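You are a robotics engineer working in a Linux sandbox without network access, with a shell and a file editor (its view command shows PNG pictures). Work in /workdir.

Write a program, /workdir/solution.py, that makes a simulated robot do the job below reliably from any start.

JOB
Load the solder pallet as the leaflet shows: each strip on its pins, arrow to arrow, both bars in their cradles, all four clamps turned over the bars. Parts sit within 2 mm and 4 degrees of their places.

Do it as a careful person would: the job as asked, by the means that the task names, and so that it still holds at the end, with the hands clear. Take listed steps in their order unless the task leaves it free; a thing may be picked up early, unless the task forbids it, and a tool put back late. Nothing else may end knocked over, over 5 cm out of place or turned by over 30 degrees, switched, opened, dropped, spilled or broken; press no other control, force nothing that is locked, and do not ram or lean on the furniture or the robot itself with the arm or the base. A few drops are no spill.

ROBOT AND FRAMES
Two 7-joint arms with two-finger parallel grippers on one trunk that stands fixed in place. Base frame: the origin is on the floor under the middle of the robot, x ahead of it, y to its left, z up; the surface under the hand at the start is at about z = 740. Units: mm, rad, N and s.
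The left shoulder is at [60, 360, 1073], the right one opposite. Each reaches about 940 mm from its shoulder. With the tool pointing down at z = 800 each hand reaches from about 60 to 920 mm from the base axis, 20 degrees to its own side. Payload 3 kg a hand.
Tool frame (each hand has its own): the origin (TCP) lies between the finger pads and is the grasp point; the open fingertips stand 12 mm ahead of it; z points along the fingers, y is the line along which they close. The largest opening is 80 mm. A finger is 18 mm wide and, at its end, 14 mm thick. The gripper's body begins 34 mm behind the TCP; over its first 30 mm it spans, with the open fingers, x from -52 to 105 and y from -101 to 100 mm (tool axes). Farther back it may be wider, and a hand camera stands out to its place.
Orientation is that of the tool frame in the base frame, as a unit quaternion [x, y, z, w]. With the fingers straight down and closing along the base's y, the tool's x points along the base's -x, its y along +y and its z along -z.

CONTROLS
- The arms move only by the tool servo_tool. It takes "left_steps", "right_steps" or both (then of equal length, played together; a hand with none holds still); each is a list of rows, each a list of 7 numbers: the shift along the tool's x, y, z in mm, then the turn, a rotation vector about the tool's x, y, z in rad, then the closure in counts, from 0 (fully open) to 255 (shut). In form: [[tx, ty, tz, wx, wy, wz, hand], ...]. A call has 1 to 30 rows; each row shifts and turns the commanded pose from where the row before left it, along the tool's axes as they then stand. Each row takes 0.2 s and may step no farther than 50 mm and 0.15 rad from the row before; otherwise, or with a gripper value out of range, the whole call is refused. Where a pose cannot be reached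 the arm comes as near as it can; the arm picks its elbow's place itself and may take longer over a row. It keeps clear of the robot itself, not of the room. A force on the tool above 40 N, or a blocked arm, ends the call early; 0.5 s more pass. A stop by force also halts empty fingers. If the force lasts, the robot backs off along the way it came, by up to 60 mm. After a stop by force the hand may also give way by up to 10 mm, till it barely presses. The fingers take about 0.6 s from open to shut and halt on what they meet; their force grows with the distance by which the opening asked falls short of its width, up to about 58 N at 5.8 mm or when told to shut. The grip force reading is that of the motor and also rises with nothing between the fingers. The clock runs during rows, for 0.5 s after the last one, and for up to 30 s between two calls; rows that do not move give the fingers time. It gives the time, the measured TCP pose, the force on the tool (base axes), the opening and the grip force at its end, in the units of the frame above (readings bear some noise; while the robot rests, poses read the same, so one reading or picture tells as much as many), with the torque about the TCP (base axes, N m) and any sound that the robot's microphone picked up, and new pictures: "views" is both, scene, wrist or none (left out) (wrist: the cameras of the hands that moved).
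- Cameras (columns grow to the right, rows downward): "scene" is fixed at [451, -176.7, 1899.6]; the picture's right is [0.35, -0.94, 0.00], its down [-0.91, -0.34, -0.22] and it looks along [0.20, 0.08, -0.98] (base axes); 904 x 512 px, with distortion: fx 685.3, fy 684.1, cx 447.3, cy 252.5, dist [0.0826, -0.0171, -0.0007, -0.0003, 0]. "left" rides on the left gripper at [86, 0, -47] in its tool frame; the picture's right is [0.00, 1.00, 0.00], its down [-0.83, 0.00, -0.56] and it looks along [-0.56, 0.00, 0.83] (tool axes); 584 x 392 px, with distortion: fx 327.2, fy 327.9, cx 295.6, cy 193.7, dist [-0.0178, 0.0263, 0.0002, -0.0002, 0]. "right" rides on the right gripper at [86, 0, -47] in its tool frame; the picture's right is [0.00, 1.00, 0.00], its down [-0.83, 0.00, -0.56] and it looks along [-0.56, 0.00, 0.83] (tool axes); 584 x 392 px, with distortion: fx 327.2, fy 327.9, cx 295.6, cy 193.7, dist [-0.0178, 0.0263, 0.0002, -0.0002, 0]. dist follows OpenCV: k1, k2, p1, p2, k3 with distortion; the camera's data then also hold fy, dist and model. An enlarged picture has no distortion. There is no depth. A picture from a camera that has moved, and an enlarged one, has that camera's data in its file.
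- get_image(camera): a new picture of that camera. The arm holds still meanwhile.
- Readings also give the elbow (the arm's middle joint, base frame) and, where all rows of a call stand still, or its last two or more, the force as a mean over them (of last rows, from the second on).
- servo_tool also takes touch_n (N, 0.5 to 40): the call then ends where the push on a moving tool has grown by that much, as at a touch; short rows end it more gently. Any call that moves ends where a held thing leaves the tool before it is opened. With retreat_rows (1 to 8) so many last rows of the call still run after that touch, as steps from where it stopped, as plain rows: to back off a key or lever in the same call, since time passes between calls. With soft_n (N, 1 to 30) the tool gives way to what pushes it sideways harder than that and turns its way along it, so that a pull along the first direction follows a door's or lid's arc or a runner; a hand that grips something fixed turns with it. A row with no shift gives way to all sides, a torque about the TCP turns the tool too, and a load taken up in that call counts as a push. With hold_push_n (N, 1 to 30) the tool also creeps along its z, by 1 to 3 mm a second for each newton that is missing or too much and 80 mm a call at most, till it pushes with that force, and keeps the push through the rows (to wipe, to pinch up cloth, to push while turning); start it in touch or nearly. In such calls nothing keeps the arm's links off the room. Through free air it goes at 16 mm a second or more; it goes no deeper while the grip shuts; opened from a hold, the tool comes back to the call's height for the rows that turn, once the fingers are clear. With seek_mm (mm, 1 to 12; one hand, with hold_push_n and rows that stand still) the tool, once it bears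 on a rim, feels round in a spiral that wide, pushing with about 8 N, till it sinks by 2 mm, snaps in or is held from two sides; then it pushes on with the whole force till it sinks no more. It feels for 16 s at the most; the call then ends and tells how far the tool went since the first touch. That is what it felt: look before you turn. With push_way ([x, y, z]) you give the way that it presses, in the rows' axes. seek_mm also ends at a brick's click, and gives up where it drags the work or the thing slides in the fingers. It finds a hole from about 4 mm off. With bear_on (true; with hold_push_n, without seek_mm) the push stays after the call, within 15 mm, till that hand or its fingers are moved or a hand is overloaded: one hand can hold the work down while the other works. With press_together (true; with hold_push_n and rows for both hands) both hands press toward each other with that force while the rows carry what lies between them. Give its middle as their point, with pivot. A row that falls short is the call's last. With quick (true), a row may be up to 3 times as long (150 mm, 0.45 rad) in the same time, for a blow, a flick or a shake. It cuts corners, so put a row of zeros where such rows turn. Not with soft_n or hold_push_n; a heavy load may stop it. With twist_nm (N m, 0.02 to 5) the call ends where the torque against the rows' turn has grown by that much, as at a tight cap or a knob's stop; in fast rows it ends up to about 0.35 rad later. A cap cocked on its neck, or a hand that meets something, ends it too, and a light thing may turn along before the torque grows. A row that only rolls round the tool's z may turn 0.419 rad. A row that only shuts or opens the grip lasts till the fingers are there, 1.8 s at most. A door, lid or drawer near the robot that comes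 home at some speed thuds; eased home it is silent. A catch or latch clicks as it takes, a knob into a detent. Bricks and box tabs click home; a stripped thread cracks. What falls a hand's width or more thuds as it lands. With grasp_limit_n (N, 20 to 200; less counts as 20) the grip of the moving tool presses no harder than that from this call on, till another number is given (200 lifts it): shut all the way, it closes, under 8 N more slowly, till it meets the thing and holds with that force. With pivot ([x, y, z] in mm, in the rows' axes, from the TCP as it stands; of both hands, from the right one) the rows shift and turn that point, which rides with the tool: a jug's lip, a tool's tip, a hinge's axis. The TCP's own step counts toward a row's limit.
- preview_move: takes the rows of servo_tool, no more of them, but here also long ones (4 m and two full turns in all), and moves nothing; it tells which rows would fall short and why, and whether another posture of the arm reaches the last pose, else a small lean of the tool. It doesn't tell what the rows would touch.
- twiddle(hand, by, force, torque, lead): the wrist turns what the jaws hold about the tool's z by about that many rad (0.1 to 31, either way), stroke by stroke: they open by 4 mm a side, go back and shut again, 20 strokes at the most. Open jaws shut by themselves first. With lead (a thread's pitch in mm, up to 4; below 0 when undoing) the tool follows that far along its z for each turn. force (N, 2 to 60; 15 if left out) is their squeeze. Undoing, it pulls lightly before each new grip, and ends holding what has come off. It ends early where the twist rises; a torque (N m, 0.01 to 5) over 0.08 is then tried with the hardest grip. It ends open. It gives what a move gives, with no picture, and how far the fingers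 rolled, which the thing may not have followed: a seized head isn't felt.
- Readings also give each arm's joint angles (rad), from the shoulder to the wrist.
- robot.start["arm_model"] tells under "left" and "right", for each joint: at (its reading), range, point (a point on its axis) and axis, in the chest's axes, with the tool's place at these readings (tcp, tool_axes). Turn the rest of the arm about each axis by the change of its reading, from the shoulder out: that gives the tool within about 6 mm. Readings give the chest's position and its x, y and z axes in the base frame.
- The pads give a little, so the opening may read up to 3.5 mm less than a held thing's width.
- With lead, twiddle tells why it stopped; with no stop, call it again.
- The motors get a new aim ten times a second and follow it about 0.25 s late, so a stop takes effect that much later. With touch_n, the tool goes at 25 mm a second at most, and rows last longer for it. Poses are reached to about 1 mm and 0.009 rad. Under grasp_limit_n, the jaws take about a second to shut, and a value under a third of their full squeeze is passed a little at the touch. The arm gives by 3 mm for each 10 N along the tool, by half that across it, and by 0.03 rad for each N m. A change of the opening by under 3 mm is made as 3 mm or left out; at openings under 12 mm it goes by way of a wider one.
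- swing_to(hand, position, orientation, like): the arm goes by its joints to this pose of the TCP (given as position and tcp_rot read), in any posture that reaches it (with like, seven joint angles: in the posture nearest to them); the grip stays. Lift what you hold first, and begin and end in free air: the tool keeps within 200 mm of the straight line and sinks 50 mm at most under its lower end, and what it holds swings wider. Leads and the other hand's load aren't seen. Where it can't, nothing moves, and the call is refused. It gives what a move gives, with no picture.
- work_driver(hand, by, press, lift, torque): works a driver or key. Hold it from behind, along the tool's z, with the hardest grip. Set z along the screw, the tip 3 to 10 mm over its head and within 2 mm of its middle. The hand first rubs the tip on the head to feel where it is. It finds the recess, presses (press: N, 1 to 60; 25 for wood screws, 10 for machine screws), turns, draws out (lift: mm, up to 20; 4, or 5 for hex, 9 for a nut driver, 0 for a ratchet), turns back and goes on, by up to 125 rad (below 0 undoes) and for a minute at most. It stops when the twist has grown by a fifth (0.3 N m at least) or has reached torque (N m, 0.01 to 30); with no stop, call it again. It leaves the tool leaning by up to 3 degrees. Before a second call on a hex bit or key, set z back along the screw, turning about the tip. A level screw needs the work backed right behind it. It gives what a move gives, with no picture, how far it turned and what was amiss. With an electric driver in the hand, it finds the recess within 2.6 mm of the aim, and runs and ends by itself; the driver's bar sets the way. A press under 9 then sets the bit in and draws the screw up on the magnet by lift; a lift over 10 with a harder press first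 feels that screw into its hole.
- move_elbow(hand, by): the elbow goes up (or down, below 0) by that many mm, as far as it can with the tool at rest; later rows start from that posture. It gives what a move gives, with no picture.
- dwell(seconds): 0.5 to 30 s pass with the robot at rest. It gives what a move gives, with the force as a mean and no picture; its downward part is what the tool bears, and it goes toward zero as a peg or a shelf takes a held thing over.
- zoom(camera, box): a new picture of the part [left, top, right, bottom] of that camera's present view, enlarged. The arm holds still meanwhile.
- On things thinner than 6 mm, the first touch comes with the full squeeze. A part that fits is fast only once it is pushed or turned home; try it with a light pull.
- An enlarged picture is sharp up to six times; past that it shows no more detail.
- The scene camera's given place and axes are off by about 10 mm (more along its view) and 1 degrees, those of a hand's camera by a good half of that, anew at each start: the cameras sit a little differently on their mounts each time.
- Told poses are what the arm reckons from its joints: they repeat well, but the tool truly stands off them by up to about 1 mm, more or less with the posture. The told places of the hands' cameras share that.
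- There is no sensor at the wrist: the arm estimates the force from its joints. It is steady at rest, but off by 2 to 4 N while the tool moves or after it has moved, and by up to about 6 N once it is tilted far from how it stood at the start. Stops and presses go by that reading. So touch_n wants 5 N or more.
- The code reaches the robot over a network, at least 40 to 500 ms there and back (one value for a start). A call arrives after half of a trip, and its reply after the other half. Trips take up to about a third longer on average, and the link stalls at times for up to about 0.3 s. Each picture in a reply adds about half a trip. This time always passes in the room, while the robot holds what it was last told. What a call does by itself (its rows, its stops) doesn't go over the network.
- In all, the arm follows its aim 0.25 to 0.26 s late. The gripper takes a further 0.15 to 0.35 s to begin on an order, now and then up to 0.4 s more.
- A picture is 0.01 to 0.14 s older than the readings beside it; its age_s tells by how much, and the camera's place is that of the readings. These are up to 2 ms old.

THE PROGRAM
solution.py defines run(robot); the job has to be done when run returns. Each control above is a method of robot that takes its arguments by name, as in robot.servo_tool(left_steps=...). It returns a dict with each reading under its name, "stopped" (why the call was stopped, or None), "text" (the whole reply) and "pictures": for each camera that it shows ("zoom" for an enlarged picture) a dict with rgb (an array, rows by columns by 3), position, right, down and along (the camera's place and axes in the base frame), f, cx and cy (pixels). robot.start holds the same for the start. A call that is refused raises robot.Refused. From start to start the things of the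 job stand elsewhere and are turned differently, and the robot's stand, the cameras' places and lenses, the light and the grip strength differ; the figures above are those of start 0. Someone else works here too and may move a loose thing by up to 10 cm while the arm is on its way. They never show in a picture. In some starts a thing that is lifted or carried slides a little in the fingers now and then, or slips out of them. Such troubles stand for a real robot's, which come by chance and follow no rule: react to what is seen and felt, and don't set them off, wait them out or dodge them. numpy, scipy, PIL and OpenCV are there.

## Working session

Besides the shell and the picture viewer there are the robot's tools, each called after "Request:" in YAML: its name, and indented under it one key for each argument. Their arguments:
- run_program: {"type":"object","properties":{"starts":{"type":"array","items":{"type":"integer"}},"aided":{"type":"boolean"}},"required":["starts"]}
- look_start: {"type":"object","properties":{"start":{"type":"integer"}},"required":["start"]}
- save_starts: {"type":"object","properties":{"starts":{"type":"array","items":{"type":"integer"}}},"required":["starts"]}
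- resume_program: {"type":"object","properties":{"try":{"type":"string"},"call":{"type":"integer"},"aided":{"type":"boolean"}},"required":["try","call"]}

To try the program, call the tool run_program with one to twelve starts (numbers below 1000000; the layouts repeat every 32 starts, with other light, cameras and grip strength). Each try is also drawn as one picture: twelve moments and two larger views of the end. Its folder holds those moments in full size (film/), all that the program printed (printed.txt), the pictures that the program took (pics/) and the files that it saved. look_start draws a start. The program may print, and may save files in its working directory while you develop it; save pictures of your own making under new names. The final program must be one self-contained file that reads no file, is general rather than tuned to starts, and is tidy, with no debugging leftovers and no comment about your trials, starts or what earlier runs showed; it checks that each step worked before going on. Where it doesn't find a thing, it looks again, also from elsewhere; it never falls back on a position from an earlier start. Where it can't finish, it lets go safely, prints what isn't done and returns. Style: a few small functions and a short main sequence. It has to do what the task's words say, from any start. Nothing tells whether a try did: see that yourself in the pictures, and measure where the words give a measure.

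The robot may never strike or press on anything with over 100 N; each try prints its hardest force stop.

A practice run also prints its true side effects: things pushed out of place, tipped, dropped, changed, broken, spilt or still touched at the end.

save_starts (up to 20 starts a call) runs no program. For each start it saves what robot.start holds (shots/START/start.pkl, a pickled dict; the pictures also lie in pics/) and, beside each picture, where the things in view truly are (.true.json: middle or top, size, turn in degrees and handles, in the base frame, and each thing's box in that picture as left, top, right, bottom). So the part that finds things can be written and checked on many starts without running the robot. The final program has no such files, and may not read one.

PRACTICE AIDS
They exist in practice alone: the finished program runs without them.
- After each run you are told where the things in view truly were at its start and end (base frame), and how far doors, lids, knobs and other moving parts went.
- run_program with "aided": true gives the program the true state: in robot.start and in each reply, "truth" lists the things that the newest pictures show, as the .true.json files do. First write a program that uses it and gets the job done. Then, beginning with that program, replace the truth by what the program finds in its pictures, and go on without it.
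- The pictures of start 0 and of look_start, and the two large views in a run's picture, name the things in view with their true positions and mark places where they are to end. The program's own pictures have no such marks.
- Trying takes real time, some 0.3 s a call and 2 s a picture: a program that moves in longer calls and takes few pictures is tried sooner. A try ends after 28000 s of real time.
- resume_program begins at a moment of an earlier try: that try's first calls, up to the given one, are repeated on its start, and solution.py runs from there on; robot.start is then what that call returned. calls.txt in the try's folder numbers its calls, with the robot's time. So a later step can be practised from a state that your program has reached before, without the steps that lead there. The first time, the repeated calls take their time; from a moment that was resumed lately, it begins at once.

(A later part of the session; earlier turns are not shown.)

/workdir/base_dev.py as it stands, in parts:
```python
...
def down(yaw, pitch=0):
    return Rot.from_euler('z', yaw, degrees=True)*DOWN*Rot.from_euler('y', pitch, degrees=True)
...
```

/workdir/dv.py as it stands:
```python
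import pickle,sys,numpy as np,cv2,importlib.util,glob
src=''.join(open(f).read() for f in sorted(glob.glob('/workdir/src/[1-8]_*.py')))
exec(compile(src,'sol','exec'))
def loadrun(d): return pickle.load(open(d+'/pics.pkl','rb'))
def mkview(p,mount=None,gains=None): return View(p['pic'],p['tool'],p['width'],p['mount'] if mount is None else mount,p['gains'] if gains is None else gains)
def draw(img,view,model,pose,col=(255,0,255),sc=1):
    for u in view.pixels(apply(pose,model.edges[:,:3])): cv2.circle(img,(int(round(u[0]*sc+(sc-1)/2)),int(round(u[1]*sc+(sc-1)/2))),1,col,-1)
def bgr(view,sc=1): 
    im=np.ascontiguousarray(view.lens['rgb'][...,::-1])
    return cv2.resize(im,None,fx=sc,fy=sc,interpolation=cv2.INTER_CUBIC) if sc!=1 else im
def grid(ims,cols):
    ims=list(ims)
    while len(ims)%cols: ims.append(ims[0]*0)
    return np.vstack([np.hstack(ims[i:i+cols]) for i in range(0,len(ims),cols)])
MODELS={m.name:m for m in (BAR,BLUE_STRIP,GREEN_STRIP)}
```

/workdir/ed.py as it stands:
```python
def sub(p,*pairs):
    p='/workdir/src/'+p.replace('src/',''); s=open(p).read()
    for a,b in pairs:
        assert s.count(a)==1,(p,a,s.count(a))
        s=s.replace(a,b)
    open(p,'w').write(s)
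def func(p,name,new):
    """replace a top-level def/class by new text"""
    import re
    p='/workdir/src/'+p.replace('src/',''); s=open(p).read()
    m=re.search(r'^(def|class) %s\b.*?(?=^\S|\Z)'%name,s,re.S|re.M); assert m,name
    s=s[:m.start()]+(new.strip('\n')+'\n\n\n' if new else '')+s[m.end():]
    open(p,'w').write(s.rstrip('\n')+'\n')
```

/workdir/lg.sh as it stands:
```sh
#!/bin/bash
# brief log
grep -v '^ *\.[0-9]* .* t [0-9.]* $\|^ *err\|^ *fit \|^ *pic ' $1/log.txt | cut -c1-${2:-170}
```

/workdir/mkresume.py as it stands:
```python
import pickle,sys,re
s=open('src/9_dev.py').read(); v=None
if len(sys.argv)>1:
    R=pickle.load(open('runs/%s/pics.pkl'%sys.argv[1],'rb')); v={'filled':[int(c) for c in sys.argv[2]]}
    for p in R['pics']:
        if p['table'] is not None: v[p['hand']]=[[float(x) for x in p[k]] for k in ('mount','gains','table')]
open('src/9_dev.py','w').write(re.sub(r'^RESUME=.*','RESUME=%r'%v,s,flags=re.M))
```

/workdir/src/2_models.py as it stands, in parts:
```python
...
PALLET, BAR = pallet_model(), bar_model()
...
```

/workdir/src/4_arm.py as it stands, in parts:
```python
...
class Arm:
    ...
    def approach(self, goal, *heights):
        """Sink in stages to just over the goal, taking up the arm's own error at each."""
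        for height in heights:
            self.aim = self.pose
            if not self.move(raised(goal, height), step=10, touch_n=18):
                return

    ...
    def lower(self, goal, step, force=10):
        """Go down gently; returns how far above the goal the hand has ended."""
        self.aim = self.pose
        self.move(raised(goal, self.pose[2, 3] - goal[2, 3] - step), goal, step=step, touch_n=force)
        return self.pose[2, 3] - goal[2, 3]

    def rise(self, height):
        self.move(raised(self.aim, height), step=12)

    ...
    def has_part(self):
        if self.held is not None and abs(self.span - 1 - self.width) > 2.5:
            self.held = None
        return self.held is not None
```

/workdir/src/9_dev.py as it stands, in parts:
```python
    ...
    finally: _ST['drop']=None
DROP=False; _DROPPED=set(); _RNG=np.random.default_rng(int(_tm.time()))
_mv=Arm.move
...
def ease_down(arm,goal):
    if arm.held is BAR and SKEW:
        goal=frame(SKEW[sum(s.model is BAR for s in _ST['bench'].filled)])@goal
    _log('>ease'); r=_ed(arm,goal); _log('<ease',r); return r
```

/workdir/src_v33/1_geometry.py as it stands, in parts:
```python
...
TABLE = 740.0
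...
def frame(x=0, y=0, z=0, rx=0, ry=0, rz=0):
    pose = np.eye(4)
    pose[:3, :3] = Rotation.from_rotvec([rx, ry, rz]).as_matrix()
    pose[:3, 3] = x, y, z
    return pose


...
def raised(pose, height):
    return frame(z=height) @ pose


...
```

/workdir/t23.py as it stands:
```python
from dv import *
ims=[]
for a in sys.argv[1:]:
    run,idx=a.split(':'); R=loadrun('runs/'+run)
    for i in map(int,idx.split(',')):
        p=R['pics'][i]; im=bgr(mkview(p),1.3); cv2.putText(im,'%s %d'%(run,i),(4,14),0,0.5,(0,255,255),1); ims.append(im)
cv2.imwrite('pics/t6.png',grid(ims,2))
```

Request:
resume_program:
  try: "038_start172"
  call: 215

```text
start 172: the program ran to its end; ended at 977 s after 179 calls; force stops 0; side effects: none; picture: runs/039_start172/film.png
truly, at the start (base frame, mm): green socket strip middle [538.0, -97.0, 748.0], turned -161.0 degrees; green socket strip middle [801.0, -587.0, 748.0], turned 31.0 degrees; green socket strip middle [703.0, -45.0, 748.0], turned 93.0 degrees; blue socket strip middle [530.0, -326.0, 748.0], turned -77.0 degrees; blue socket strip middle [827.0, 20.0, 748.0], turned 37.0 degrees; blue socket strip middle [609.0, -545.0, 748.0], turned 61.0 degrees; hold-down bar middle [698.0, 204.0, 749.0], turned 69.0 degrees; hold-down bar middle [721.0, -415.0, 749.0], turned -11.0 degrees; front right turn clamp middle [658.0, -339.0, 774.0], turned to 0.0 degrees (shut 0.0, open 90.0); front left turn clamp middle [658.0, -101.0, 774.0], turned to 0.0 degrees (shut 0.0, open 90.0); black solder pallet middle [715.0, -220.0, 752.0], turned -90.0 degrees; back right turn clamp middle [778.0, -339.0, 774.0], turned to 0.0 degrees (shut 0.0, open 90.0); back left turn clamp middle [778.0, -101.0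, 774.0], turned to 0.0 degrees (shut 0.0, open 90.0)
truly, at the end (base frame, mm): green socket strip middle [655.0, -220.0, 751.0], turned -90.0 degrees; green socket strip middle [655.0, -162.0, 751.0], turned -90.0 degrees; green socket strip middle [655.0, -278.0, 751.0], turned -90.0 degrees; blue socket strip middle [775.0, -162.0, 751.0], turned -90.0 degrees; blue socket strip middle [775.0, -278.0, 751.0], turned -90.0 degrees; blue socket strip middle [775.0, -220.0, 751.0], turned -90.0 degrees; hold-down bar middle [655.0, -220.0, 769.0], turned 90.0 degrees; hold-down bar middle [775.0, -221.0, 769.0], turned -90.0 degrees; front right turn clamp middle [658.0, -339.0, 774.0], turned to 0.0 degrees (shut 0.0, open 90.0)
truly, parts that move: front right turn clamp turns from 0 (shut) to 90 (open) degrees: 0 at the start, 0 to 0 on the way, 0 at the end; front left turn clamp turns from 0 (shut) to 90 (open) degrees: 0 at the start, 0 to 0 on the way, 0 at the end; back right turn clamp turns from 0 (shut) to 90 (open) degrees: 0 at the start, 0 to 0 on the way, 0 at the end; back left turn clamp turns from 0 (shut) to 90 (open) degrees: 0 at the start, 0 to 0 on the way, 0 at the end
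Stopped: dev
Not done: a clamp is not turned over its bar; a clamp is not turned over its bar; a clamp is not turned over its bar; a clamp is not turned over its bar
```

```bash
cd /workdir && cat > lg3.sh <<'E'
#!/bin/bash
./lg.sh $1 ${2:-160} | grep "plan \|STOP\|False\|None 0\.[0-9]s XX\|>drag\|>turn_over\|noted.*OVER\|DROP" | grep -v "is_seated"
E
chmod +x lg3.sh; ./lg3.sh runs/039_start172 | sed 's/ j \[.*\] t [0-9.]*//'; echo; ./lg3.sh runs/038_start170 130 | sed 's/ j \[.*\] t [0-9.]*//' | tail -22
```

```text
  noted green stripOVER[571.8 -85.6 741.8 h93.0 t6.1] green strip[534.7 -98.6 739.7 h-72.1 t0.2] missing
  <plan Carry(right green strip[801.4 -589.4 740.0 h121.5 t0.0] [0.0 0.0 22.6 h0.0 t0.0] w22 c0.0 None) 0.1s
  <plan Carry(right green strip[534.7 -98.6 739.7 h-72.1 t0.2] [0.0 0.0 24.0 h90.0 t10.0] w71 c10.0 [540.0 -210.0 740.0 h-90.0 t0.0]) 0.1s
  <plan Carry(right green strip[540.0 -210.0 740.0 h-90.0 t0.0] [0.0 0.0 22.6 h180.0 t0.0] w22 c0.0 None) 0.0s
  <plan Carry(left green stripOVER[571.8 -85.6 741.8 h93.0 t6.1] [24.0 -0.0 17.4 h180.0 t10.0] w34 c14.0 None) 0.0s
  >turn_over  left
  <plan Carry(right green strip[630.8 -0.9 740.0 h-0.1 t0.0] [0.0 0.0 22.6 h0.0 t0.0] w22 c0.0 None) 0.0s
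  <plan Carry(right bar[663.4 -408.6 740.0 h169.4 t0.0] [-36.0 0.0 18.0 h0.0 t0.0] w14 c0.0 None) 0.0s
  <plan Carry(left bar[697.9 203.3 740.0 h68.9 t0.0] [56.0 -0.0 18.0 h180.0 t0.0] w14 c1.7 None) 0.0s

    DROP bar [26.6 -35.2 91.9 h90.1 t0.6]
  <seat_part False 0.1s
    noted barOVER[632.4 -166.5 749.2 h91.6 t5.0] missing
  <plan None 0.1s
    noted barOVER[629.3 -170.7 758.6 h90.8 t2.2] missing
  <plan Carry(right barOVER[629.3 -170.7 758.6 h90.8 t2.2] [-60.0 0.0 15.0 h0.0 t0.0] w19 c0.0 None) 0.0s
  >turn_over  right
  <plan Carry(right bar[601.2 90.1 740.3 h150.2 t0.0] [-36.0 0.0 18.0 h0.0 t0.0] w14 c0.0 None) 0.0s
    .514 r [775.0 -206.2 777.6 h90.2 t0.4] w 13.50 F [-2.8, -0.5, 4.6] STOP stop
    <ease False
  <plan Carry(left bar[771.3 138.0 740.3 h175.6 t0.0] [36.0 -0.0 18.0 h180.0 t0.0] w14 c0.0 None) 0.0s
    DROP bar [-28.8 141.9 95.0 h-57.1 t0.3]
  <seat_part False 0.1s
  <plan Carry(right bar[728.1 10.4 750.9 h149.0 t8.4] [-36.0 0.0 18.0 h0.0 t0.0] w14 c0.0 None) 0.0s
  <pick False 4.7s
  <plan Carry(right bar[730.0 8.1 746.9 h149.0 t6.2] [-36.0 0.0 18.0 h0.0 t0.0] w14 c0.0 None) 0.0s
    .584 r [697.5 26.2 824.7 h-29.0 t7.2] w 0.00 F [-0.3, -0.3, 2.7] STOP stopped
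  <seat_part False 0.1s
  <plan Carry(right bar[730.2 14.1 746.3 h148.4 t6.9] [-36.0 0.0 18.0 h0.0 t0.0] w14 c0.0 None) 0.0s
    <ease False
    <ease False
    <ease False
```

```bash
cd /workdir && n=$(grep -n "plan Carry(right bar\[730.2" runs/038_start170/log.txt | cut -d: -f1); tail -n +$n runs/038_start170/log.txt | awk '/<seat_part/{print; exit} {print}' | grep -v "err \|fit pallet\| 79[0-9]\.[0-9] h.* w \| 78[5-9]\.[0-9] h.* w " | sed 's/ j \[.*\] t [0-9.]*//' | cut -c1-110
```

```text
  <plan Carry(right bar[730.2 14.1 746.3 h148.4 t6.9] [-36.0 0.0 18.0 h0.0 t0.0] w14 c0.0 None) 0.0s
  >pick  Carry(right bar[730.2 14.1 746.3 h148.4 t6.9] [-36.0 0.0 18.0 h0.0 t0.0] w14 c0.0 None)
    .612 l [380.0 430.3 1049.6 h0.1 t0.3] w 80.10 F [-0.2, -1.9, 1.4] 
    .613 l [380.1 430.2 1049.7 h0.1 t0.2] w 80.10 F [0.1, -1.9, 1.1] 
    .614 r [697.9 36.6 853.6 h-31.2 t6.8] w 21.60 F [0.0, 0.0, 3.4] 
      pic 193
    <spot_again True 4.5s
    .617 r [701.4 33.1 764.5 h-31.7 t8.5] w 21.60 F [0.1, 0.1, 5.0] 
    .618 r [701.4 33.1 764.6 h-31.7 t8.5] w 13.50 F [0.0, -0.1, 5.2] 
  <pick True 4.5s
  >seat_part  right bar[-60.0 0.0 19.0 h90.0 t0.0]
    .620 r [654.5 -206.0 817.3 h90.2 t0.2] w 13.50 F [-0.2, -0.5, 1.6] 
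    pic 194
      fit bar [654.4 -174.7 799.5 h90.2 t0.1] 1.00 0.86 38 3637
    <find_held [654.4 -174.7 799.2 h90.2 t0.1] 0.2s
    slide bar [4.07, 0.06, -0.02, 0.0, -0.0, 0.0]
    <track_pallet [713.8 -170.4 740.0 h-0.0 t0.0] 0.1s
    >ease
    .625 r [653.9 -202.0 778.9 h90.0 t1.1] w 13.50 F [-1.8, -2.2, 9.0] 
    .628 r [653.8 -202.7 779.0 h90.2 t0.9] w 13.50 F [-1.9, -2.2, 8.0] 
    .631 r [653.4 -202.0 779.0 h89.8 t0.8] w 13.50 F [-0.9, -3.0, 8.5] 
    <ease False
    .633 r [653.1 -202.2 800.4 h89.8 t0.6] w 13.50 F [0.0, 0.0, 0.4] 
    .634 r [653.4 -200.6 817.0 h89.8 t0.5] w 13.50 F [0.1, 0.1, 2.0] 
    pic 195
      fit bar [653.5 -168.7 798.3 h89.8 t0.3] 0.94 0.89 39 3476
    <find_held [653.5 -169.2 799.1 h89.8 t0.3] 0.2s
    slide bar [-0.0, -0.06, 0.0, -0.0, 0.0, -0.0]
    <track_pallet [713.6 -170.5 739.9 h0.0 t0.0] 0.1s
    >ease
    .639 r [653.7 -202.1 779.0 h89.8 t0.5] w 13.50 F [-3.5, -0.6, 10.0] 
    .642 r [652.8 -201.9 779.0 h89.8 t0.5] w 13.50 F [-0.3, -2.0, 9.7] 
    .645 r [653.1 -202.8 779.0 h90.2 t0.6] w 13.50 F [-2.2, 0.0, 10.7] 
    <ease False
    .647 r [652.4 -203.2 800.7 h90.3 t0.5] w 13.50 F [-0.3, -0.4, 1.0] 
    .648 r [653.5 -201.8 817.4 h90.3 t0.4] w 13.50 F [-0.8, -0.5, 3.3] 
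    pic 196
      fit bar [653.2 -170.0 798.5 h90.3 t0.2] 1.00 0.95 42 3623
    <find_held [653.2 -170.4 799.5 h90.3 t0.2] 0.2s
    slide bar [-0.0, 0.19, -0.0, -0.0, 0.0, 0.0]
    <track_pallet [713.1 -170.7 739.9 h0.1 t0.0] 0.1s
    >ease
    .653 r [653.2 -202.1 778.8 h90.2 t0.5] w 13.50 F [-2.9, -1.3, 9.1] 
    .656 r [652.9 -202.1 779.0 h90.0 t0.5] w 13.50 F [-4.1, -0.2, 10.7] 
    .659 r [652.5 -202.2 778.9 h90.0 t0.3] w 13.50 F [0.7, 1.2, 7.3] 
    <ease False
    .661 r [651.6 -202.1 801.1 h90.2 t0.2] w 13.50 F [-1.1, 1.0, 0.4] 
    .662 r [653.4 -202.5 817.7 h90.2 t0.2] w 13.50 F [-0.5, 0.3, 1.3] 
    pic 197
      fit bar [653.2 -170.3 797.4 h90.2 t0.1] 1.00 0.98 43 4264
    <find_held [653.2 -171.2 797.4 h90.2 t0.1] 0.2s
    slide bar [0.01, -0.06, 2.26, -0.0, 0.0, 0.0]
    <track_pallet [713.0 -170.8 740.0 h-0.0 t0.0] 0.1s
    >ease
    .667 r [653.0 -201.8 779.0 h89.8 t0.1] w 13.50 F [0.5, 0.0, 3.7] 
    <ease True
    .668 r [653.2 -201.8 777.8 h89.8 t0.1] w 18.30 F [0.1, 0.5, 3.0] 
    .669 r [652.8 -201.7 827.9 h89.8 t0.1] w 18.30 F [-0.5, -1.0, 1.7] 
  <seat_part True 1.3s
```

```bash
cd /workdir && python3 - <<'E'
from ed import sub,func
func('src/7_steps.py','ease_down','''def ease_down(arm, goal):
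    """Lower the held part; True once it is down. A bar that rides on a cradle's edge is moved the way it is pushed."""
    bar = arm.held is BAR
    arm.approach(goal, 18, 13)
    for _ in range(3 if bar else 1):
        arm.approach(goal, 8.5)
        if not arm.has_part():
            return False
        unloaded = arm.force
        gap = arm.lower(raised(goal, -1), 1.2, 18 if bar else 10)
        push = arm.force - unloaded
        if gap < (4 if bar and norm(push[:2]) < 0.4 * push[2] else 2.5):
            return arm.has_part()
        goal = frame(*push[:2] / max(norm(push[:2]), 3)) @ goal
        arm.rise(10)
    return False
''')
E
python3 mkresume.py; sed -i "s/^DROP=False/DROP=True/" src/9_dev.py; ./build.sh
```

```text
1575 solution.py
```

Request:
run_program:
  starts: [164,166,168,171,174,177]

```text
start 164: the program ran to its end; ended at 1337 s after 528 calls; force stops 0; side effects: none; picture: runs/040_start164/film.png
truly, at the start (base frame, mm): green socket strip middle [585.0, 43.0, 748.0], turned 163.0 degrees; green socket strip middle [837.0, -444.0, 748.0], turned 115.0 degrees; green socket strip middle [634.0, 163.0, 748.0], turned -94.0 degrees; blue socket strip middle [597.0, -428.0, 748.0], turned 130.0 degrees; blue socket strip middle [875.0, 70.0, 748.0], turned 74.0 degrees; blue socket strip middle [590.0, -313.0, 748.0], turned -169.0 degrees; hold-down bar middle [683.0, 330.0, 749.0], turned -112.0 degrees; hold-down bar middle [708.0, -432.0, 749.0], turned 69.0 degrees; front right turn clamp middle [708.0, -239.0, 774.0], turned to 0.0 degrees (shut 0.0, open 90.0); front left turn clamp middle [708.0, -1.0, 774.0], turned to 0.0 degrees (shut 0.0, open 90.0); black solder pallet middle [765.0, -120.0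, 752.0], turned -90.0 degrees; back right turn clamp middle [828.0, -239.0, 774.0], turned to 0.0 degrees (shut 0.0, open 90.0); back left turn clamp middle [828.0, -1.0, 774.0], turned to 0.0 degrees (shut 0.0, open 90.0)
truly, at the end (base frame, mm): green socket strip middle [706.0, -60.0, 751.0], turned -90.0 degrees; green socket strip middle [706.0, -176.0, 751.0], turned -90.0 degrees; green socket strip middle [706.0, -118.0, 751.0], turned -90.0 degrees; blue socket strip middle [826.0, -117.0, 751.0], turned -90.0 degrees; blue socket strip middle [826.0, -176.0, 751.0], turned -90.0 degrees; blue socket strip middle [826.0, -60.0, 751.0], turned -90.0 degrees; hold-down bar middle [706.0, -118.0, 769.0], turned -90.0 degrees; hold-down bar middle [826.0, -118.0, 769.0], turned 90.0 degrees
truly, parts that move: front right turn clamp turns from 0 (shut) to 90 (open) degrees: 0 at the start, 0 to 90 on the way, 90 at the end; front left turn clamp turns from 0 (shut) to 90 (open) degrees: 0 at the start, 0 to 90 on the way, 90 at the end; back right turn clamp turns from 0 (shut) to 90 (open) degrees: 0 at the start, 0 to 90 on the way, 90 at the end; back left turn clamp turns from 0 (shut) to 90 (open) degrees: 0 at the start, 0 to 90 on the way, 90 at the end
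The pallet is loaded and clamped.

start 166: the program ran to its end; ended at 2505 s after 705 calls; force stops 0; side effects: none; picture: runs/040_start166/film.png
truly, at the start (base frame, mm): green socket strip middle [792.0, 70.0, 748.0], turned -61.0 degrees; green socket strip middle [742.0, -393.0, 748.0], turned 67.0 degrees; green socket strip middle [904.0, 105.0, 748.0], turned 7.0 degrees; blue socket strip middle [761.0, -589.0, 748.0], turned -21.0 degrees; blue socket strip middle [828.0, 223.0, 748.0], turned -111.0 degrees; blue socket strip middle [608.0, -391.0, 748.0], turned -34.0 degrees; hold-down bar middle [646.0, 195.0, 749.0], turned 35.0 degrees; hold-down bar middle [818.0, -484.0, 749.0], turned 174.0 degrees; front left turn clamp middle [708.0, -51.0, 774.0], turned to 0.0 degrees (shut 0.0, open 90.0); front right turn clamp middle [708.0, -289.0, 774.0], turned to 0.0 degrees (shut 0.0, open 90.0); black solder pallet middle [765.0, -170.0, 752.0], turned -90.0 degrees; back left turn clamp middle [828.0, -51.0, 774.0], turned to 0.0 degrees (shut 0.0, open 90.0); back right turn clamp middle [828.0, -289.0, 774.0], turned to 0.0 degrees (shut 0.0, open 90.0)
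truly, at the end (base frame, mm): green socket strip middle [705.0, -170.0, 751.0], turned -90.0 degrees; green socket strip middle [705.0, -112.0, 751.0], turned -90.0 degrees; green socket strip middle [705.0, -228.0, 751.0], turned -90.0 degrees; blue socket strip middle [825.0, -170.0, 751.0], turned -90.0 degrees; blue socket strip middle [825.0, -228.0, 751.0], turned -90.0 degrees; blue socket strip middle [825.0, -112.0, 751.0], turned -90.0 degrees; hold-down bar middle [825.0, -171.0, 769.0], turned 90.0 degrees; hold-down bar middle [853.0, -331.0, 758.0], turned -123.0 degrees
truly, parts that move: front left turn clamp turns from 0 (shut) to 90 (open) degrees: 0 at the start, 0 to 0 on the way, 0 at the end; front right turn clamp turns from 0 (shut) to 90 (open) degrees: 0 at the start, 0 to 0 on the way, 0 at the end; back left turn clamp turns from 0 (shut) to 90 (open) degrees: 0 at the start, 0 to 0 on the way, 0 at the end; back right turn clamp turns from 0 (shut) to 90 (open) degrees: 0 at the start, 0 to 1.3 on the way, 1.3 at the end
Stopped: a bar could not be put in its place
Not done: a bar is not in its place; a clamp is not turned over its bar; a clamp is not turned over its bar; a clamp is not turned over its bar; a clamp is not turned over its bar

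start 168: the program ran to its end; ended at 1577 s after 550 calls; force stops 0; side effects: none; picture: runs/040_start168/film.png
truly, at the start (base frame, mm): green socket strip middle [759.0, 236.0, 748.0], turned 140.0 degrees; green socket strip middle [875.0, -458.0, 748.0], turned 83.0 degrees; green socket strip middle [825.0, 123.0, 748.0], turned 86.0 degrees; blue socket strip middle [829.0, -390.0, 748.0], turned -81.0 degrees; blue socket strip middle [841.0, 40.0, 748.0], turned -96.0 degrees; blue socket strip middle [612.0, -433.0, 748.0], turned 100.0 degrees; hold-down bar middle [630.0, 168.0, 749.0], turned 91.0 degrees; hold-down bar middle [615.0, -615.0, 749.0], turned 123.0 degrees; front right turn clamp middle [658.0, -289.0, 774.0], turned to 0.0 degrees (shut 0.0, open 90.0); front left turn clamp middle [658.0, -51.0, 774.0], turned to 0.0 degrees (shut 0.0, open 90.0); black solder pallet middle [715.0, -170.0, 752.0], turned -90.0 degrees; back right turn clamp middle [778.0, -289.0, 774.0], turned to 0.0 degrees (shut 0.0, open 90.0); back left turn clamp middle [778.0, -51.0, 774.0], turned to 0.0 degrees (shut 0.0, open 90.0)
truly, at the end (base frame, mm): green socket strip middle [655.0, -113.0, 751.0], turned -89.0 degrees; green socket strip middle [655.0, -171.0, 751.0], turned -89.0 degrees; green socket strip middle [655.0, -229.0, 751.0], turned -90.0 degrees; blue socket strip middle [774.0, -112.0, 751.0], turned -90.0 degrees; blue socket strip middle [776.0, -228.0, 751.0], turned -90.0 degrees; blue socket strip middle [775.0, -170.0, 751.0], turned -90.0 degrees; hold-down bar middle [775.0, -170.0, 769.0], turned 91.0 degrees; hold-down bar middle [655.0, -171.0, 769.0], turned 90.0 degrees; front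 right turn clamp middle [656.0, -287.0, 774.0], turned to 90.0 degrees (shut 0.0, open 90.0)
truly, parts that move: front right turn clamp turns from 0 (shut) to 90 (open) degrees: 0 at the start, 0 to 90 on the way, 90 at the end; front left turn clamp turns from 0 (shut) to 90 (open) degrees: 0 at the start, 0 to 90 on the way, 90 at the end; back right turn clamp turns from 0 (shut) to 90 (open) degrees: 0 at the start, 0 to 90 on the way, 90 at the end; back left turn clamp turns from 0 (shut) to 90 (open) degrees: 0 at the start, 0 to 90 on the way, 90 at the end
The pallet is loaded and clamped.

start 171: the program ran to its end; ended at 1169 s after 433 calls; force stops 0; side effects: none; picture: runs/040_start171/film.png
truly, at the start (base frame, mm): green socket strip middle [806.0, 105.0, 748.0], turned -83.0 degrees; green socket strip middle [859.0, -398.0, 748.0], turned -176.0 degrees; green socket strip middle [650.0, 98.0, 748.0], turned -106.0 degrees; blue socket strip middle [728.0, -351.0, 748.0], turned -133.0 degrees; blue socket strip middle [602.0, 184.0, 748.0], turned 110.0 degrees; blue socket strip middle [844.0, -524.0, 748.0], turned -35.0 degrees; hold-down bar middle [705.0, 300.0, 749.0], turned -156.0 degrees; hold-down bar middle [682.0, -453.0, 749.0], turned -4.0 degrees; front right turn clamp middle [658.0, -239.0, 774.0], turned to 0.0 degrees (shut 0.0, open 90.0); front left turn clamp middle [658.0, -1.0, 774.0], turned to 0.0 degrees (shut 0.0, open 90.0); black solder pallet middle [715.0, -120.0, 752.0], turned -90.0 degrees; back right turn clamp middle [778.0, -239.0, 774.0], turned to 0.0 degrees (shut 0.0, open 90.0); back left turn clamp middle [778.0, -1.0, 774.0], turned to 0.0 degrees (shut 0.0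, open 90.0)
truly, at the end (base frame, mm): green socket strip middle [655.0, -120.0, 751.0], turned -90.0 degrees; green socket strip middle [655.0, -178.0, 751.0], turned -90.0 degrees; green socket strip middle [655.0, -62.0, 751.0], turned -90.0 degrees; blue socket strip middle [775.0, -62.0, 751.0], turned -90.0 degrees; blue socket strip middle [775.0, -120.0, 751.0], turned -90.0 degrees; blue socket strip middle [775.0, -178.0, 751.0], turned -90.0 degrees; hold-down bar middle [705.0, 300.0, 749.0], turned -156.0 degrees; hold-down bar middle [736.0, -120.0, 767.0], turned -90.0 degrees; front right turn clamp middle [658.0, -239.0, 774.0], turned to 0.0 degrees (shut 0.0, open 90.0)
truly, parts that move: front right turn clamp turns from 0 (shut) to 90 (open) degrees: 0 at the start, 0 to 0 on the way, 0 at the end; front left turn clamp turns from 0 (shut) to 90 (open) degrees: 0 at the start, 0 to 0 on the way, 0 at the end; back right turn clamp turns from 0 (shut) to 90 (open) degrees: 0 at the start, 0 to 0 on the way, 0 at the end; back left turn clamp turns from 0 (shut) to 90 (open) degrees: 0 at the start, 0 to 0 on the way, 0 at the end
Stopped: a bar could not be put in its place
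Not done: a bar is not in its place; a bar is not in its place; a clamp is not turned over its bar; a clamp is not turned over its bar; a clamp is not turned over its bar; a clamp is not turned over its bar

start 174: the program ran to its end; ended at 1421 s after 482 calls; force stops 0; side effects: none; picture: runs/040_start174/film.png
truly, at the start (base frame, mm): green socket strip middle [764.0, 201.0, 748.0], turned -97.0 degrees; green socket strip middle [780.0, -525.0, 748.0], turned -128.0 degrees; green socket strip middle [769.0, -30.0, 748.0], turned 105.0 degrees; blue socket strip middle [628.0, -509.0, 748.0], turned 95.0 degrees; blue socket strip middle [691.0, 83.0, 748.0], turned 172.0 degrees; blue socket strip middle [481.0, -436.0, 748.0], turned -162.0 degrees; hold-down bar middle [510.0, -119.0, 749.0], turned 88.0 degrees; hold-down bar middle [610.0, -698.0, 749.0], turned -99.0 degrees; front left turn clamp middle [608.0, -151.0, 774.0], turned to 0.0 degrees (shut 0.0, open 90.0); front right turn clamp middle [608.0, -389.0, 774.0], turned to 0.0 degrees (shut 0.0, open 90.0); black solder pallet middle [665.0, -270.0, 752.0], turned -90.0 degrees; back left turn clamp middle [728.0, -151.0, 774.0], turned to 0.0 degrees (shut 0.0, open 90.0); back right turn clamp middle [728.0, -389.0, 774.0], turned to 0.0 degrees (shut 0.0, open 90.0)
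truly, at the end (base frame, mm): 
truly, parts that move: front left turn clamp turns from 0 (shut) to 90 (open) degrees: 0 at the start, 0 to 0 on the way, 0 at the end; front right turn clamp turns from 0 (shut) to 90 (open) degrees: 0 at the start, 0 to 0 on the way, 0 at the end; back left turn clamp turns from 0 (shut) to 90 (open) degrees: 0 at the start, 0 to 0 on the way, 0 at the end; back right turn clamp turns from 0 (shut) to 90 (open) degrees: 0 at the start, 0 to 0 on the way, 0 at the end
Stopped: a green strip could not be put in its place
Not done: a green strip is not in its place; a green strip is not in its place; a bar is not in its place; a bar is not in its place; a clamp is not turned over its bar; a clamp is not turned over its bar; a clamp is not turned over its bar; a clamp is not turned over its bar

start 177: the program ran to its end; ended at 1375 s after 512 calls; force stops 0; side effects: none; picture: runs/040_start177/film.png
truly, at the start (base frame, mm): green socket strip middle [556.0, 65.0, 748.0], turned 40.0 degrees; green socket strip middle [749.0, -500.0, 748.0], turned 112.0 degrees; green socket strip middle [806.0, 29.0, 748.0], turned 64.0 degrees; blue socket strip middle [928.0, -506.0, 748.0], turned -35.0 degrees; blue socket strip middle [703.0, 216.0, 748.0], turned -33.0 degrees; blue socket strip middle [736.0, -390.0, 748.0], turned -59.0 degrees; hold-down bar middle [875.0, 144.0, 749.0], turned 164.0 degrees; hold-down bar middle [668.0, -611.0, 749.0], turned -12.0 degrees; front left turn clamp middle [658.0, -51.0, 774.0], turned to 0.0 degrees (shut 0.0, open 90.0); front right turn clamp middle [658.0, -289.0, 774.0], turned to 0.0 degrees (shut 0.0, open 90.0); black solder pallet middle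 [715.0, -170.0, 752.0], turned -90.0 degrees; back left turn clamp middle [778.0, -51.0, 774.0], turned to 0.0 degrees (shut 0.0, open 90.0); back right turn clamp middle [778.0, -289.0, 774.0], turned to 0.0 degrees (shut 0.0, open 90.0)
truly, at the end (base frame, mm): green socket strip middle [656.0, -111.0, 751.0], turned -90.0 degrees; green socket strip middle [655.0, -169.0, 751.0], turned -90.0 degrees; green socket strip middle [655.0, -227.0, 751.0], turned -90.0 degrees; blue socket strip middle [775.0, -228.0, 751.0], turned -90.0 degrees; blue socket strip middle [776.0, -170.0, 751.0], turned -90.0 degrees; blue socket strip middle [776.0, -112.0, 751.0], turned -90.0 degrees; hold-down bar middle [655.0, -170.0, 769.0], turned 90.0 degrees; hold-down bar middle [776.0, -170.0, 769.0], turned -90.0 degrees; front right turn clamp middle [655.0, -286.0, 774.0], turned to 90.0 degrees (shut 0.0, open 90.0)
truly, parts that move: front left turn clamp turns from 0 (shut) to 90 (open) degrees: 0 at the start, 0 to 90 on the way, 90 at the end; front right turn clamp turns from 0 (shut) to 90 (open) degrees: 0 at the start, 0 to 90 on the way, 90 at the end; back left turn clamp turns from 0 (shut) to 90 (open) degrees: 0 at the start, 0 to 90 on the way, 90 at the end; back right turn clamp turns from 0 (shut) to 90 (open) degrees: 0 at the start, 0 to 90 on the way, 90 at the end
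The pallet is loaded and clamped.
```

```bash
cd /workdir; cat > tl.sh <<'E'
#!/bin/bash
# log after the last forced drop
n=$(grep -n "DROP " runs/$1/log.txt | tail -1 | cut -d: -f1)
tail -n +$((n-1)) runs/$1/log.txt | awk 'NR==1||!/^ *\.[0-9]+ .* t [0-9.]+ $/' | grep -v '^ *err\|^ *fit \|is_seated\|search_pallet\|track_pallet\|check_seats\|sweep\|set_aside\|>survey\|>pick\|find_held' | sed 's/ j \[.*\] t [0-9.]*//; s/^ *//' | cut -c1-${3:-150} | awk '/pic [0-9]+$/{p=$2;next}{print p": "$0}' | uniq -f1 | head -${2:-16}
E
chmod +x tl.sh; for s in 166 171 174; do echo == $s; ./tl.sh 040_start$s 15; done
```

```text
== 166
: .391 r [815.9 -265.5 833.9 h69.2 t0.3] w 0.00 F [-1.5, -0.4, 1.8] 
: DROP bar [51.1 -94.3 94.1 h69.4 t0.3]
113: <seat_part False 0.1s
120: noted bar[646.7 194.5 739.8 h35.2 t0.0] missing bar
121: noted missing bar
142: <survey None 158.8s
142: <plan Carry(right bar[646.7 194.5 739.8 h35.2 t0.0] [-36.0 0.0 18.0 h0.0 t0.0] w14 c0.0 None) 0.0s
143: <spot_again True 3.0s
143: <pick True 3.0s
143: >seat_part  right bar[60.0 0.0 19.0 h90.0 t0.0]
144: slide bar [0.0, -0.38, 0.0, 0.0, -0.0, 0.0]
144: >ease
144: <ease True
144: <seat_part True 0.4s
145: <plan None 0.0s
== 171
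: .348 r [775.0 -153.7 832.7 h90.8 t0.3] w 0.00 F [1.0, -0.2, 0.1] 
: DROP bar [59.2 -35.5 92.7 h90.3 t0.3]
104: <seat_part False 0.1s
111: noted bar[704.8 300.6 740.0 h23.9 t0.0] missing bar
112: noted bar[732.0 -118.5 757.6 h90.6 t31.4] missing
112: <survey None 41.7s
112: <plan None 0.1s
119: noted bar[704.9 300.3 740.0 h23.9 t0.0] missing bar
120: noted bar[732.1 -118.7 757.7 h90.6 t31.5] missing
120: <survey None 40.9s
120: <plan None 0.1s
127: noted bar[705.0 300.3 740.0 h23.9 t0.0] missing bar
128: noted bar[732.0 -118.9 757.6 h90.6 t31.4] missing
128: <survey None 44.1s
128: <plan None 0.1s
== 174
: .197 r [495.7 -168.7 805.1 h47.0 t0.2] w 0.00 F [-0.2, -1.4, 1.0] 
: DROP green strip [-169.5 101.5 65.3 h46.9 t0.2]
62: <seat_part False 0.1s
69: noted bar[610.3 -699.1 739.8 h80.9 t0.0] bar[509.8 -120.9 739.8 h87.6 t0.0] green strip[782.9 -527.6 739.8 h-37.3 t0.0] green strip[767.2 198.7 739.8 
81: noted green strip[452.8 -123.6 739.8 h-105.4 t0.0] missing
81: <survey None 37.5s
81: <plan Carry(left green strip[452.8 -123.6 739.8 h-105.4 t0.0] [0.0 0.0 22.6 h0.0 t0.0] w22 c0.0 None) 0.0s
82: <spot_again True 0.6s
82: <pick False 0.6s
82: <plan Carry(right green stripOVER[453.6 -126.1 739.8 h74.8 t0.0] [-24.0 0.0 14.0 h0.0 t0.0] w34 c0.0 None) 0.0s
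83: <spot_again True 5.0s
83: <pick False 5.1s
83: <plan Carry(right green strip[782.9 -527.6 739.8 h-37.3 t0.0] [0.0 0.0 22.6 h0.0 t0.0] w22 c0.0 None) 0.0s
84: <spot_again True 0.7s
84: <pick True 0.7s
```

```bash
cd /workdir && ./tl.sh 040_start174 60 | tail -n +20 | grep -v "<survey\|slide\|ease" | head -24; python3 - <<'E'
from dv import *
for r,lo,hi in (('040_start166',113,143),):
    R=loadrun('runs/'+r)
    for i in range(lo,hi):
        p=R['pics'][i]
        if 'inspect' in p['tag']:
            v=mkview(p); c=v.pose; t=c[:3,3]+c[:3,2]*(c[2,3]-TABLE)/-c[2,2]; print(i,t[:2].round(),end='; ')
E
```

```text
86: <seat_part True 1.0s
87: <plan Carry(right green stripOVER[454.4 -125.1 739.3 h74.9 t0.5] [-24.0 0.0 16.0 h0.0 t0.0] w34 c10.0 None) 0.0s
88: <spot_again True 0.5s
88: <pick True 0.5s
88: >turn_over  right
88: .273 l [547.7 147.6 1006.6 h0.0 t58.8] w 60.10 F [-3.3, 0.1, -2.5] STOP stopped in row 16 (left hand): the arm was blocked; the commanded pose is now 
88: .274 l [545.6 147.9 1008.3 h-0.3 t58.9] w 60.10 F [-2.4, -0.1, -2.4] STOP stopped in row 2 (left hand): the arm was blocked; the commanded pose is now
88: <turn_over None 0.0s
88: >put_down  right [600.0 0.0 739.8 h0.0 t0.0]
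89: <put_down True 0.5s
96: noted bar[610.6 -699.1 739.8 h80.9 t0.0] bar[509.6 -121.0 739.8 h87.6 t0.0] green strip[599.1 -0.4 739.8 h178.9 t0.0] green strip[767.3 198.7 739.8 h-
96: <plan Carry(right green strip[599.1 -0.4 739.8 h178.9 t0.0] [0.0 0.0 22.6 h0.0 t0.0] w22 c0.0 None) 0.0s
97: <spot_again True 0.6s
97: <pick False 0.7s
97: <plan Carry(right green stripOVER[600.6 -0.5 739.8 h-0.8 t0.0] [-24.0 0.0 14.0 h0.0 t0.0] w34 c0.0 None) 0.0s
98: <spot_again True 0.7s
98: <pick True 0.7s
98: >turn_over  right
98: .312 l [542.1 155.6 1007.0 h-0.8 t55.8] w 60.10 F [-2.7, 0.0, -1.1] STOP stopped in row 16 (left hand): the arm was blocked; the commanded pose is now
98: .313 l [539.1 161.0 1011.0 h-1.0 t55.9] w 60.10 F [-2.8, -0.2, -0.4] STOP stopped in row 3 (left hand): the arm was blocked; the commanded pose is now
98: <turn_over None 0.0s
98: >put_down  right [600.0 -60.0 739.8 h0.0 t0.0]
99: <put_down True 0.6s
106: noted bar[610.8 -699.1 739.8 h81.0 t0.0] bar[509.9 -121.2 739.8 h87.6 t0.0] green strip[598.9 -59.9 739.8 h179.7 t0.0] green strip[767.3 198.8 739.8 h
121 [ 770. -169.]; 122 [ 752. -111.]; 123 [ 864. -326.]; 136 [ 772. -131.]; 137 [ 770. -197.]; 138 [ 651. -130.]; 139 [ 889. -143.]; 140 [ 866. -308.]; 141 [ 864. -340.]; 142 [936. -56.]; 
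```

```bash
cd /workdir && python3 t23.py 040_start166:123,140 040_start171:112 040_start174:88; n=$(grep -n ">turn_over" runs/040_start174/log.txt | head -1 | cut -d: -f1); sed -n "$n,$((n+8))p" runs/040_start174/log.txt | cut -c1-330; grep -h -A5 ">turn_over" runs/039_start172/log.txt runs/035_start157/log.txt | cut -c1-130
```

```text
  >turn_over  right
    .271 r [448.4 -149.3 880.2 h75.0 t0.4] w 32.80 F [-0.6, 2.1, -0.3] j [0.3, 0.0, 0.2, 2.6, -0.0, 0.5, -0.8] t 710.70 
    .272 r [590.3 -1.3 980.5 h-179.6 t89.8] w 32.80 F [-1.2, 0.0, 1.1] j [-0.0, 0.5, 0.4, 2.1, 1.7, 1.3, -1.0] t 715.60 
    .273 l [547.7 147.6 1006.6 h0.0 t58.8] w 60.10 F [-3.3, 0.1, -2.5] j [0.3, 0.1, -0.2, 2.3, 1.3, 1.1, -0.7] t 719.40 STOP stopped in row 16 (left hand): the arm was blocked; the commanded pose is now the measured one
    .274 l [545.6 147.9 1008.3 h-0.3 t58.9] w 60.10 F [-2.4, -0.1, -2.4] j [0.3, 0.1, -0.2, 2.3, 1.3, 1.1, -0.7] t 720.50 STOP stopped in row 2 (left hand): the arm was blocked; the commanded pose is now the measured one
    >set_aside  left
    <set_aside None 0.0s
  <turn_over None 0.0s
  >set_aside  right
  >turn_over  left
    .76 l [574.5 -60.3 881.5 h-89.6 t10.1] w 32.50 F [0.2, 0.4, -1.4] j [0.3, 0.6, 0.3, 1.9, -0.1, 0.6, -0.9] t 729.90 
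    .77 l [589.2 1.4 978.9 h-0.2 t90.0] w 32.50 F [-2.4, -3.3, -1.5] j [-0.7, 0.9, 1.1, 2.1, 1.3, 0.8, -1.0] t 734.70 
    .78 r [616.5 -124.5 979.5 h169.6 t89.9] w 60.50 F [0.0, -1.2, 0.9] j [0.3, 0.4, -0.2, 2.2, 1.9, 1.5, -1.0] t 739.20 
    .79 r [634.8 -24.1 980.8 h169.6 t89.9] w 60.50 F [0.7, -3.4, 1.5] j [0.4, 0.5, -0.1, 2.0, 2.0, 1.4, -1.0] t 744.20 
    .80 r [634.8 -24.5 980.1 h-10.5 t89.9] w 32.50 F [0.6, -4.3, 1.4] j [0.4, 0.5, -0.1, 2.0, 2.0, 1.4, -1.0] t 745.40 
--
  >turn_over  right
    .123 r [808.6 -67.0 879.3 h167.9 t4.9] w 32.80 F [-1.9, -1.8, -0.3] j [0.2, 1.1, 0.3, 0.9, -0.4, 1.1, -2.4] t 313.90 
    .124 r [591.4 0.0 980.9 h-180.0 t89.9] w 32.80 F [3.1, 2.1, -1.3] j [-0.6, 0.8, 1.1, 2.1, 1.4, 0.8, -1.0] t 320.60 
    .125 r [591.4 0.0 980.8 h-180.0 t90.0] w 32.80 F [3.0, 1.9, -1.2] j [-0.6, 0.8, 1.1, 2.1, 1.4, 0.8, -1.0] t 321.40 
    .126 l [650.1 111.1 980.1 h-4.9 t89.7] w 59.80 F [-1.4, 0.1, -1.1] j [0.1, 0.6, -0.1, 1.9, 1.6, 1.6, -0.9] t 326.10 
    .127 l [640.7 11.0 979.3 h-5.0 t89.6] w 59.80 F [-2.1, 1.5, -0.9] j [0.3, 0.6, -0.0, 1.8, 1.7, 1.5, -0.9] t 331.00 
```

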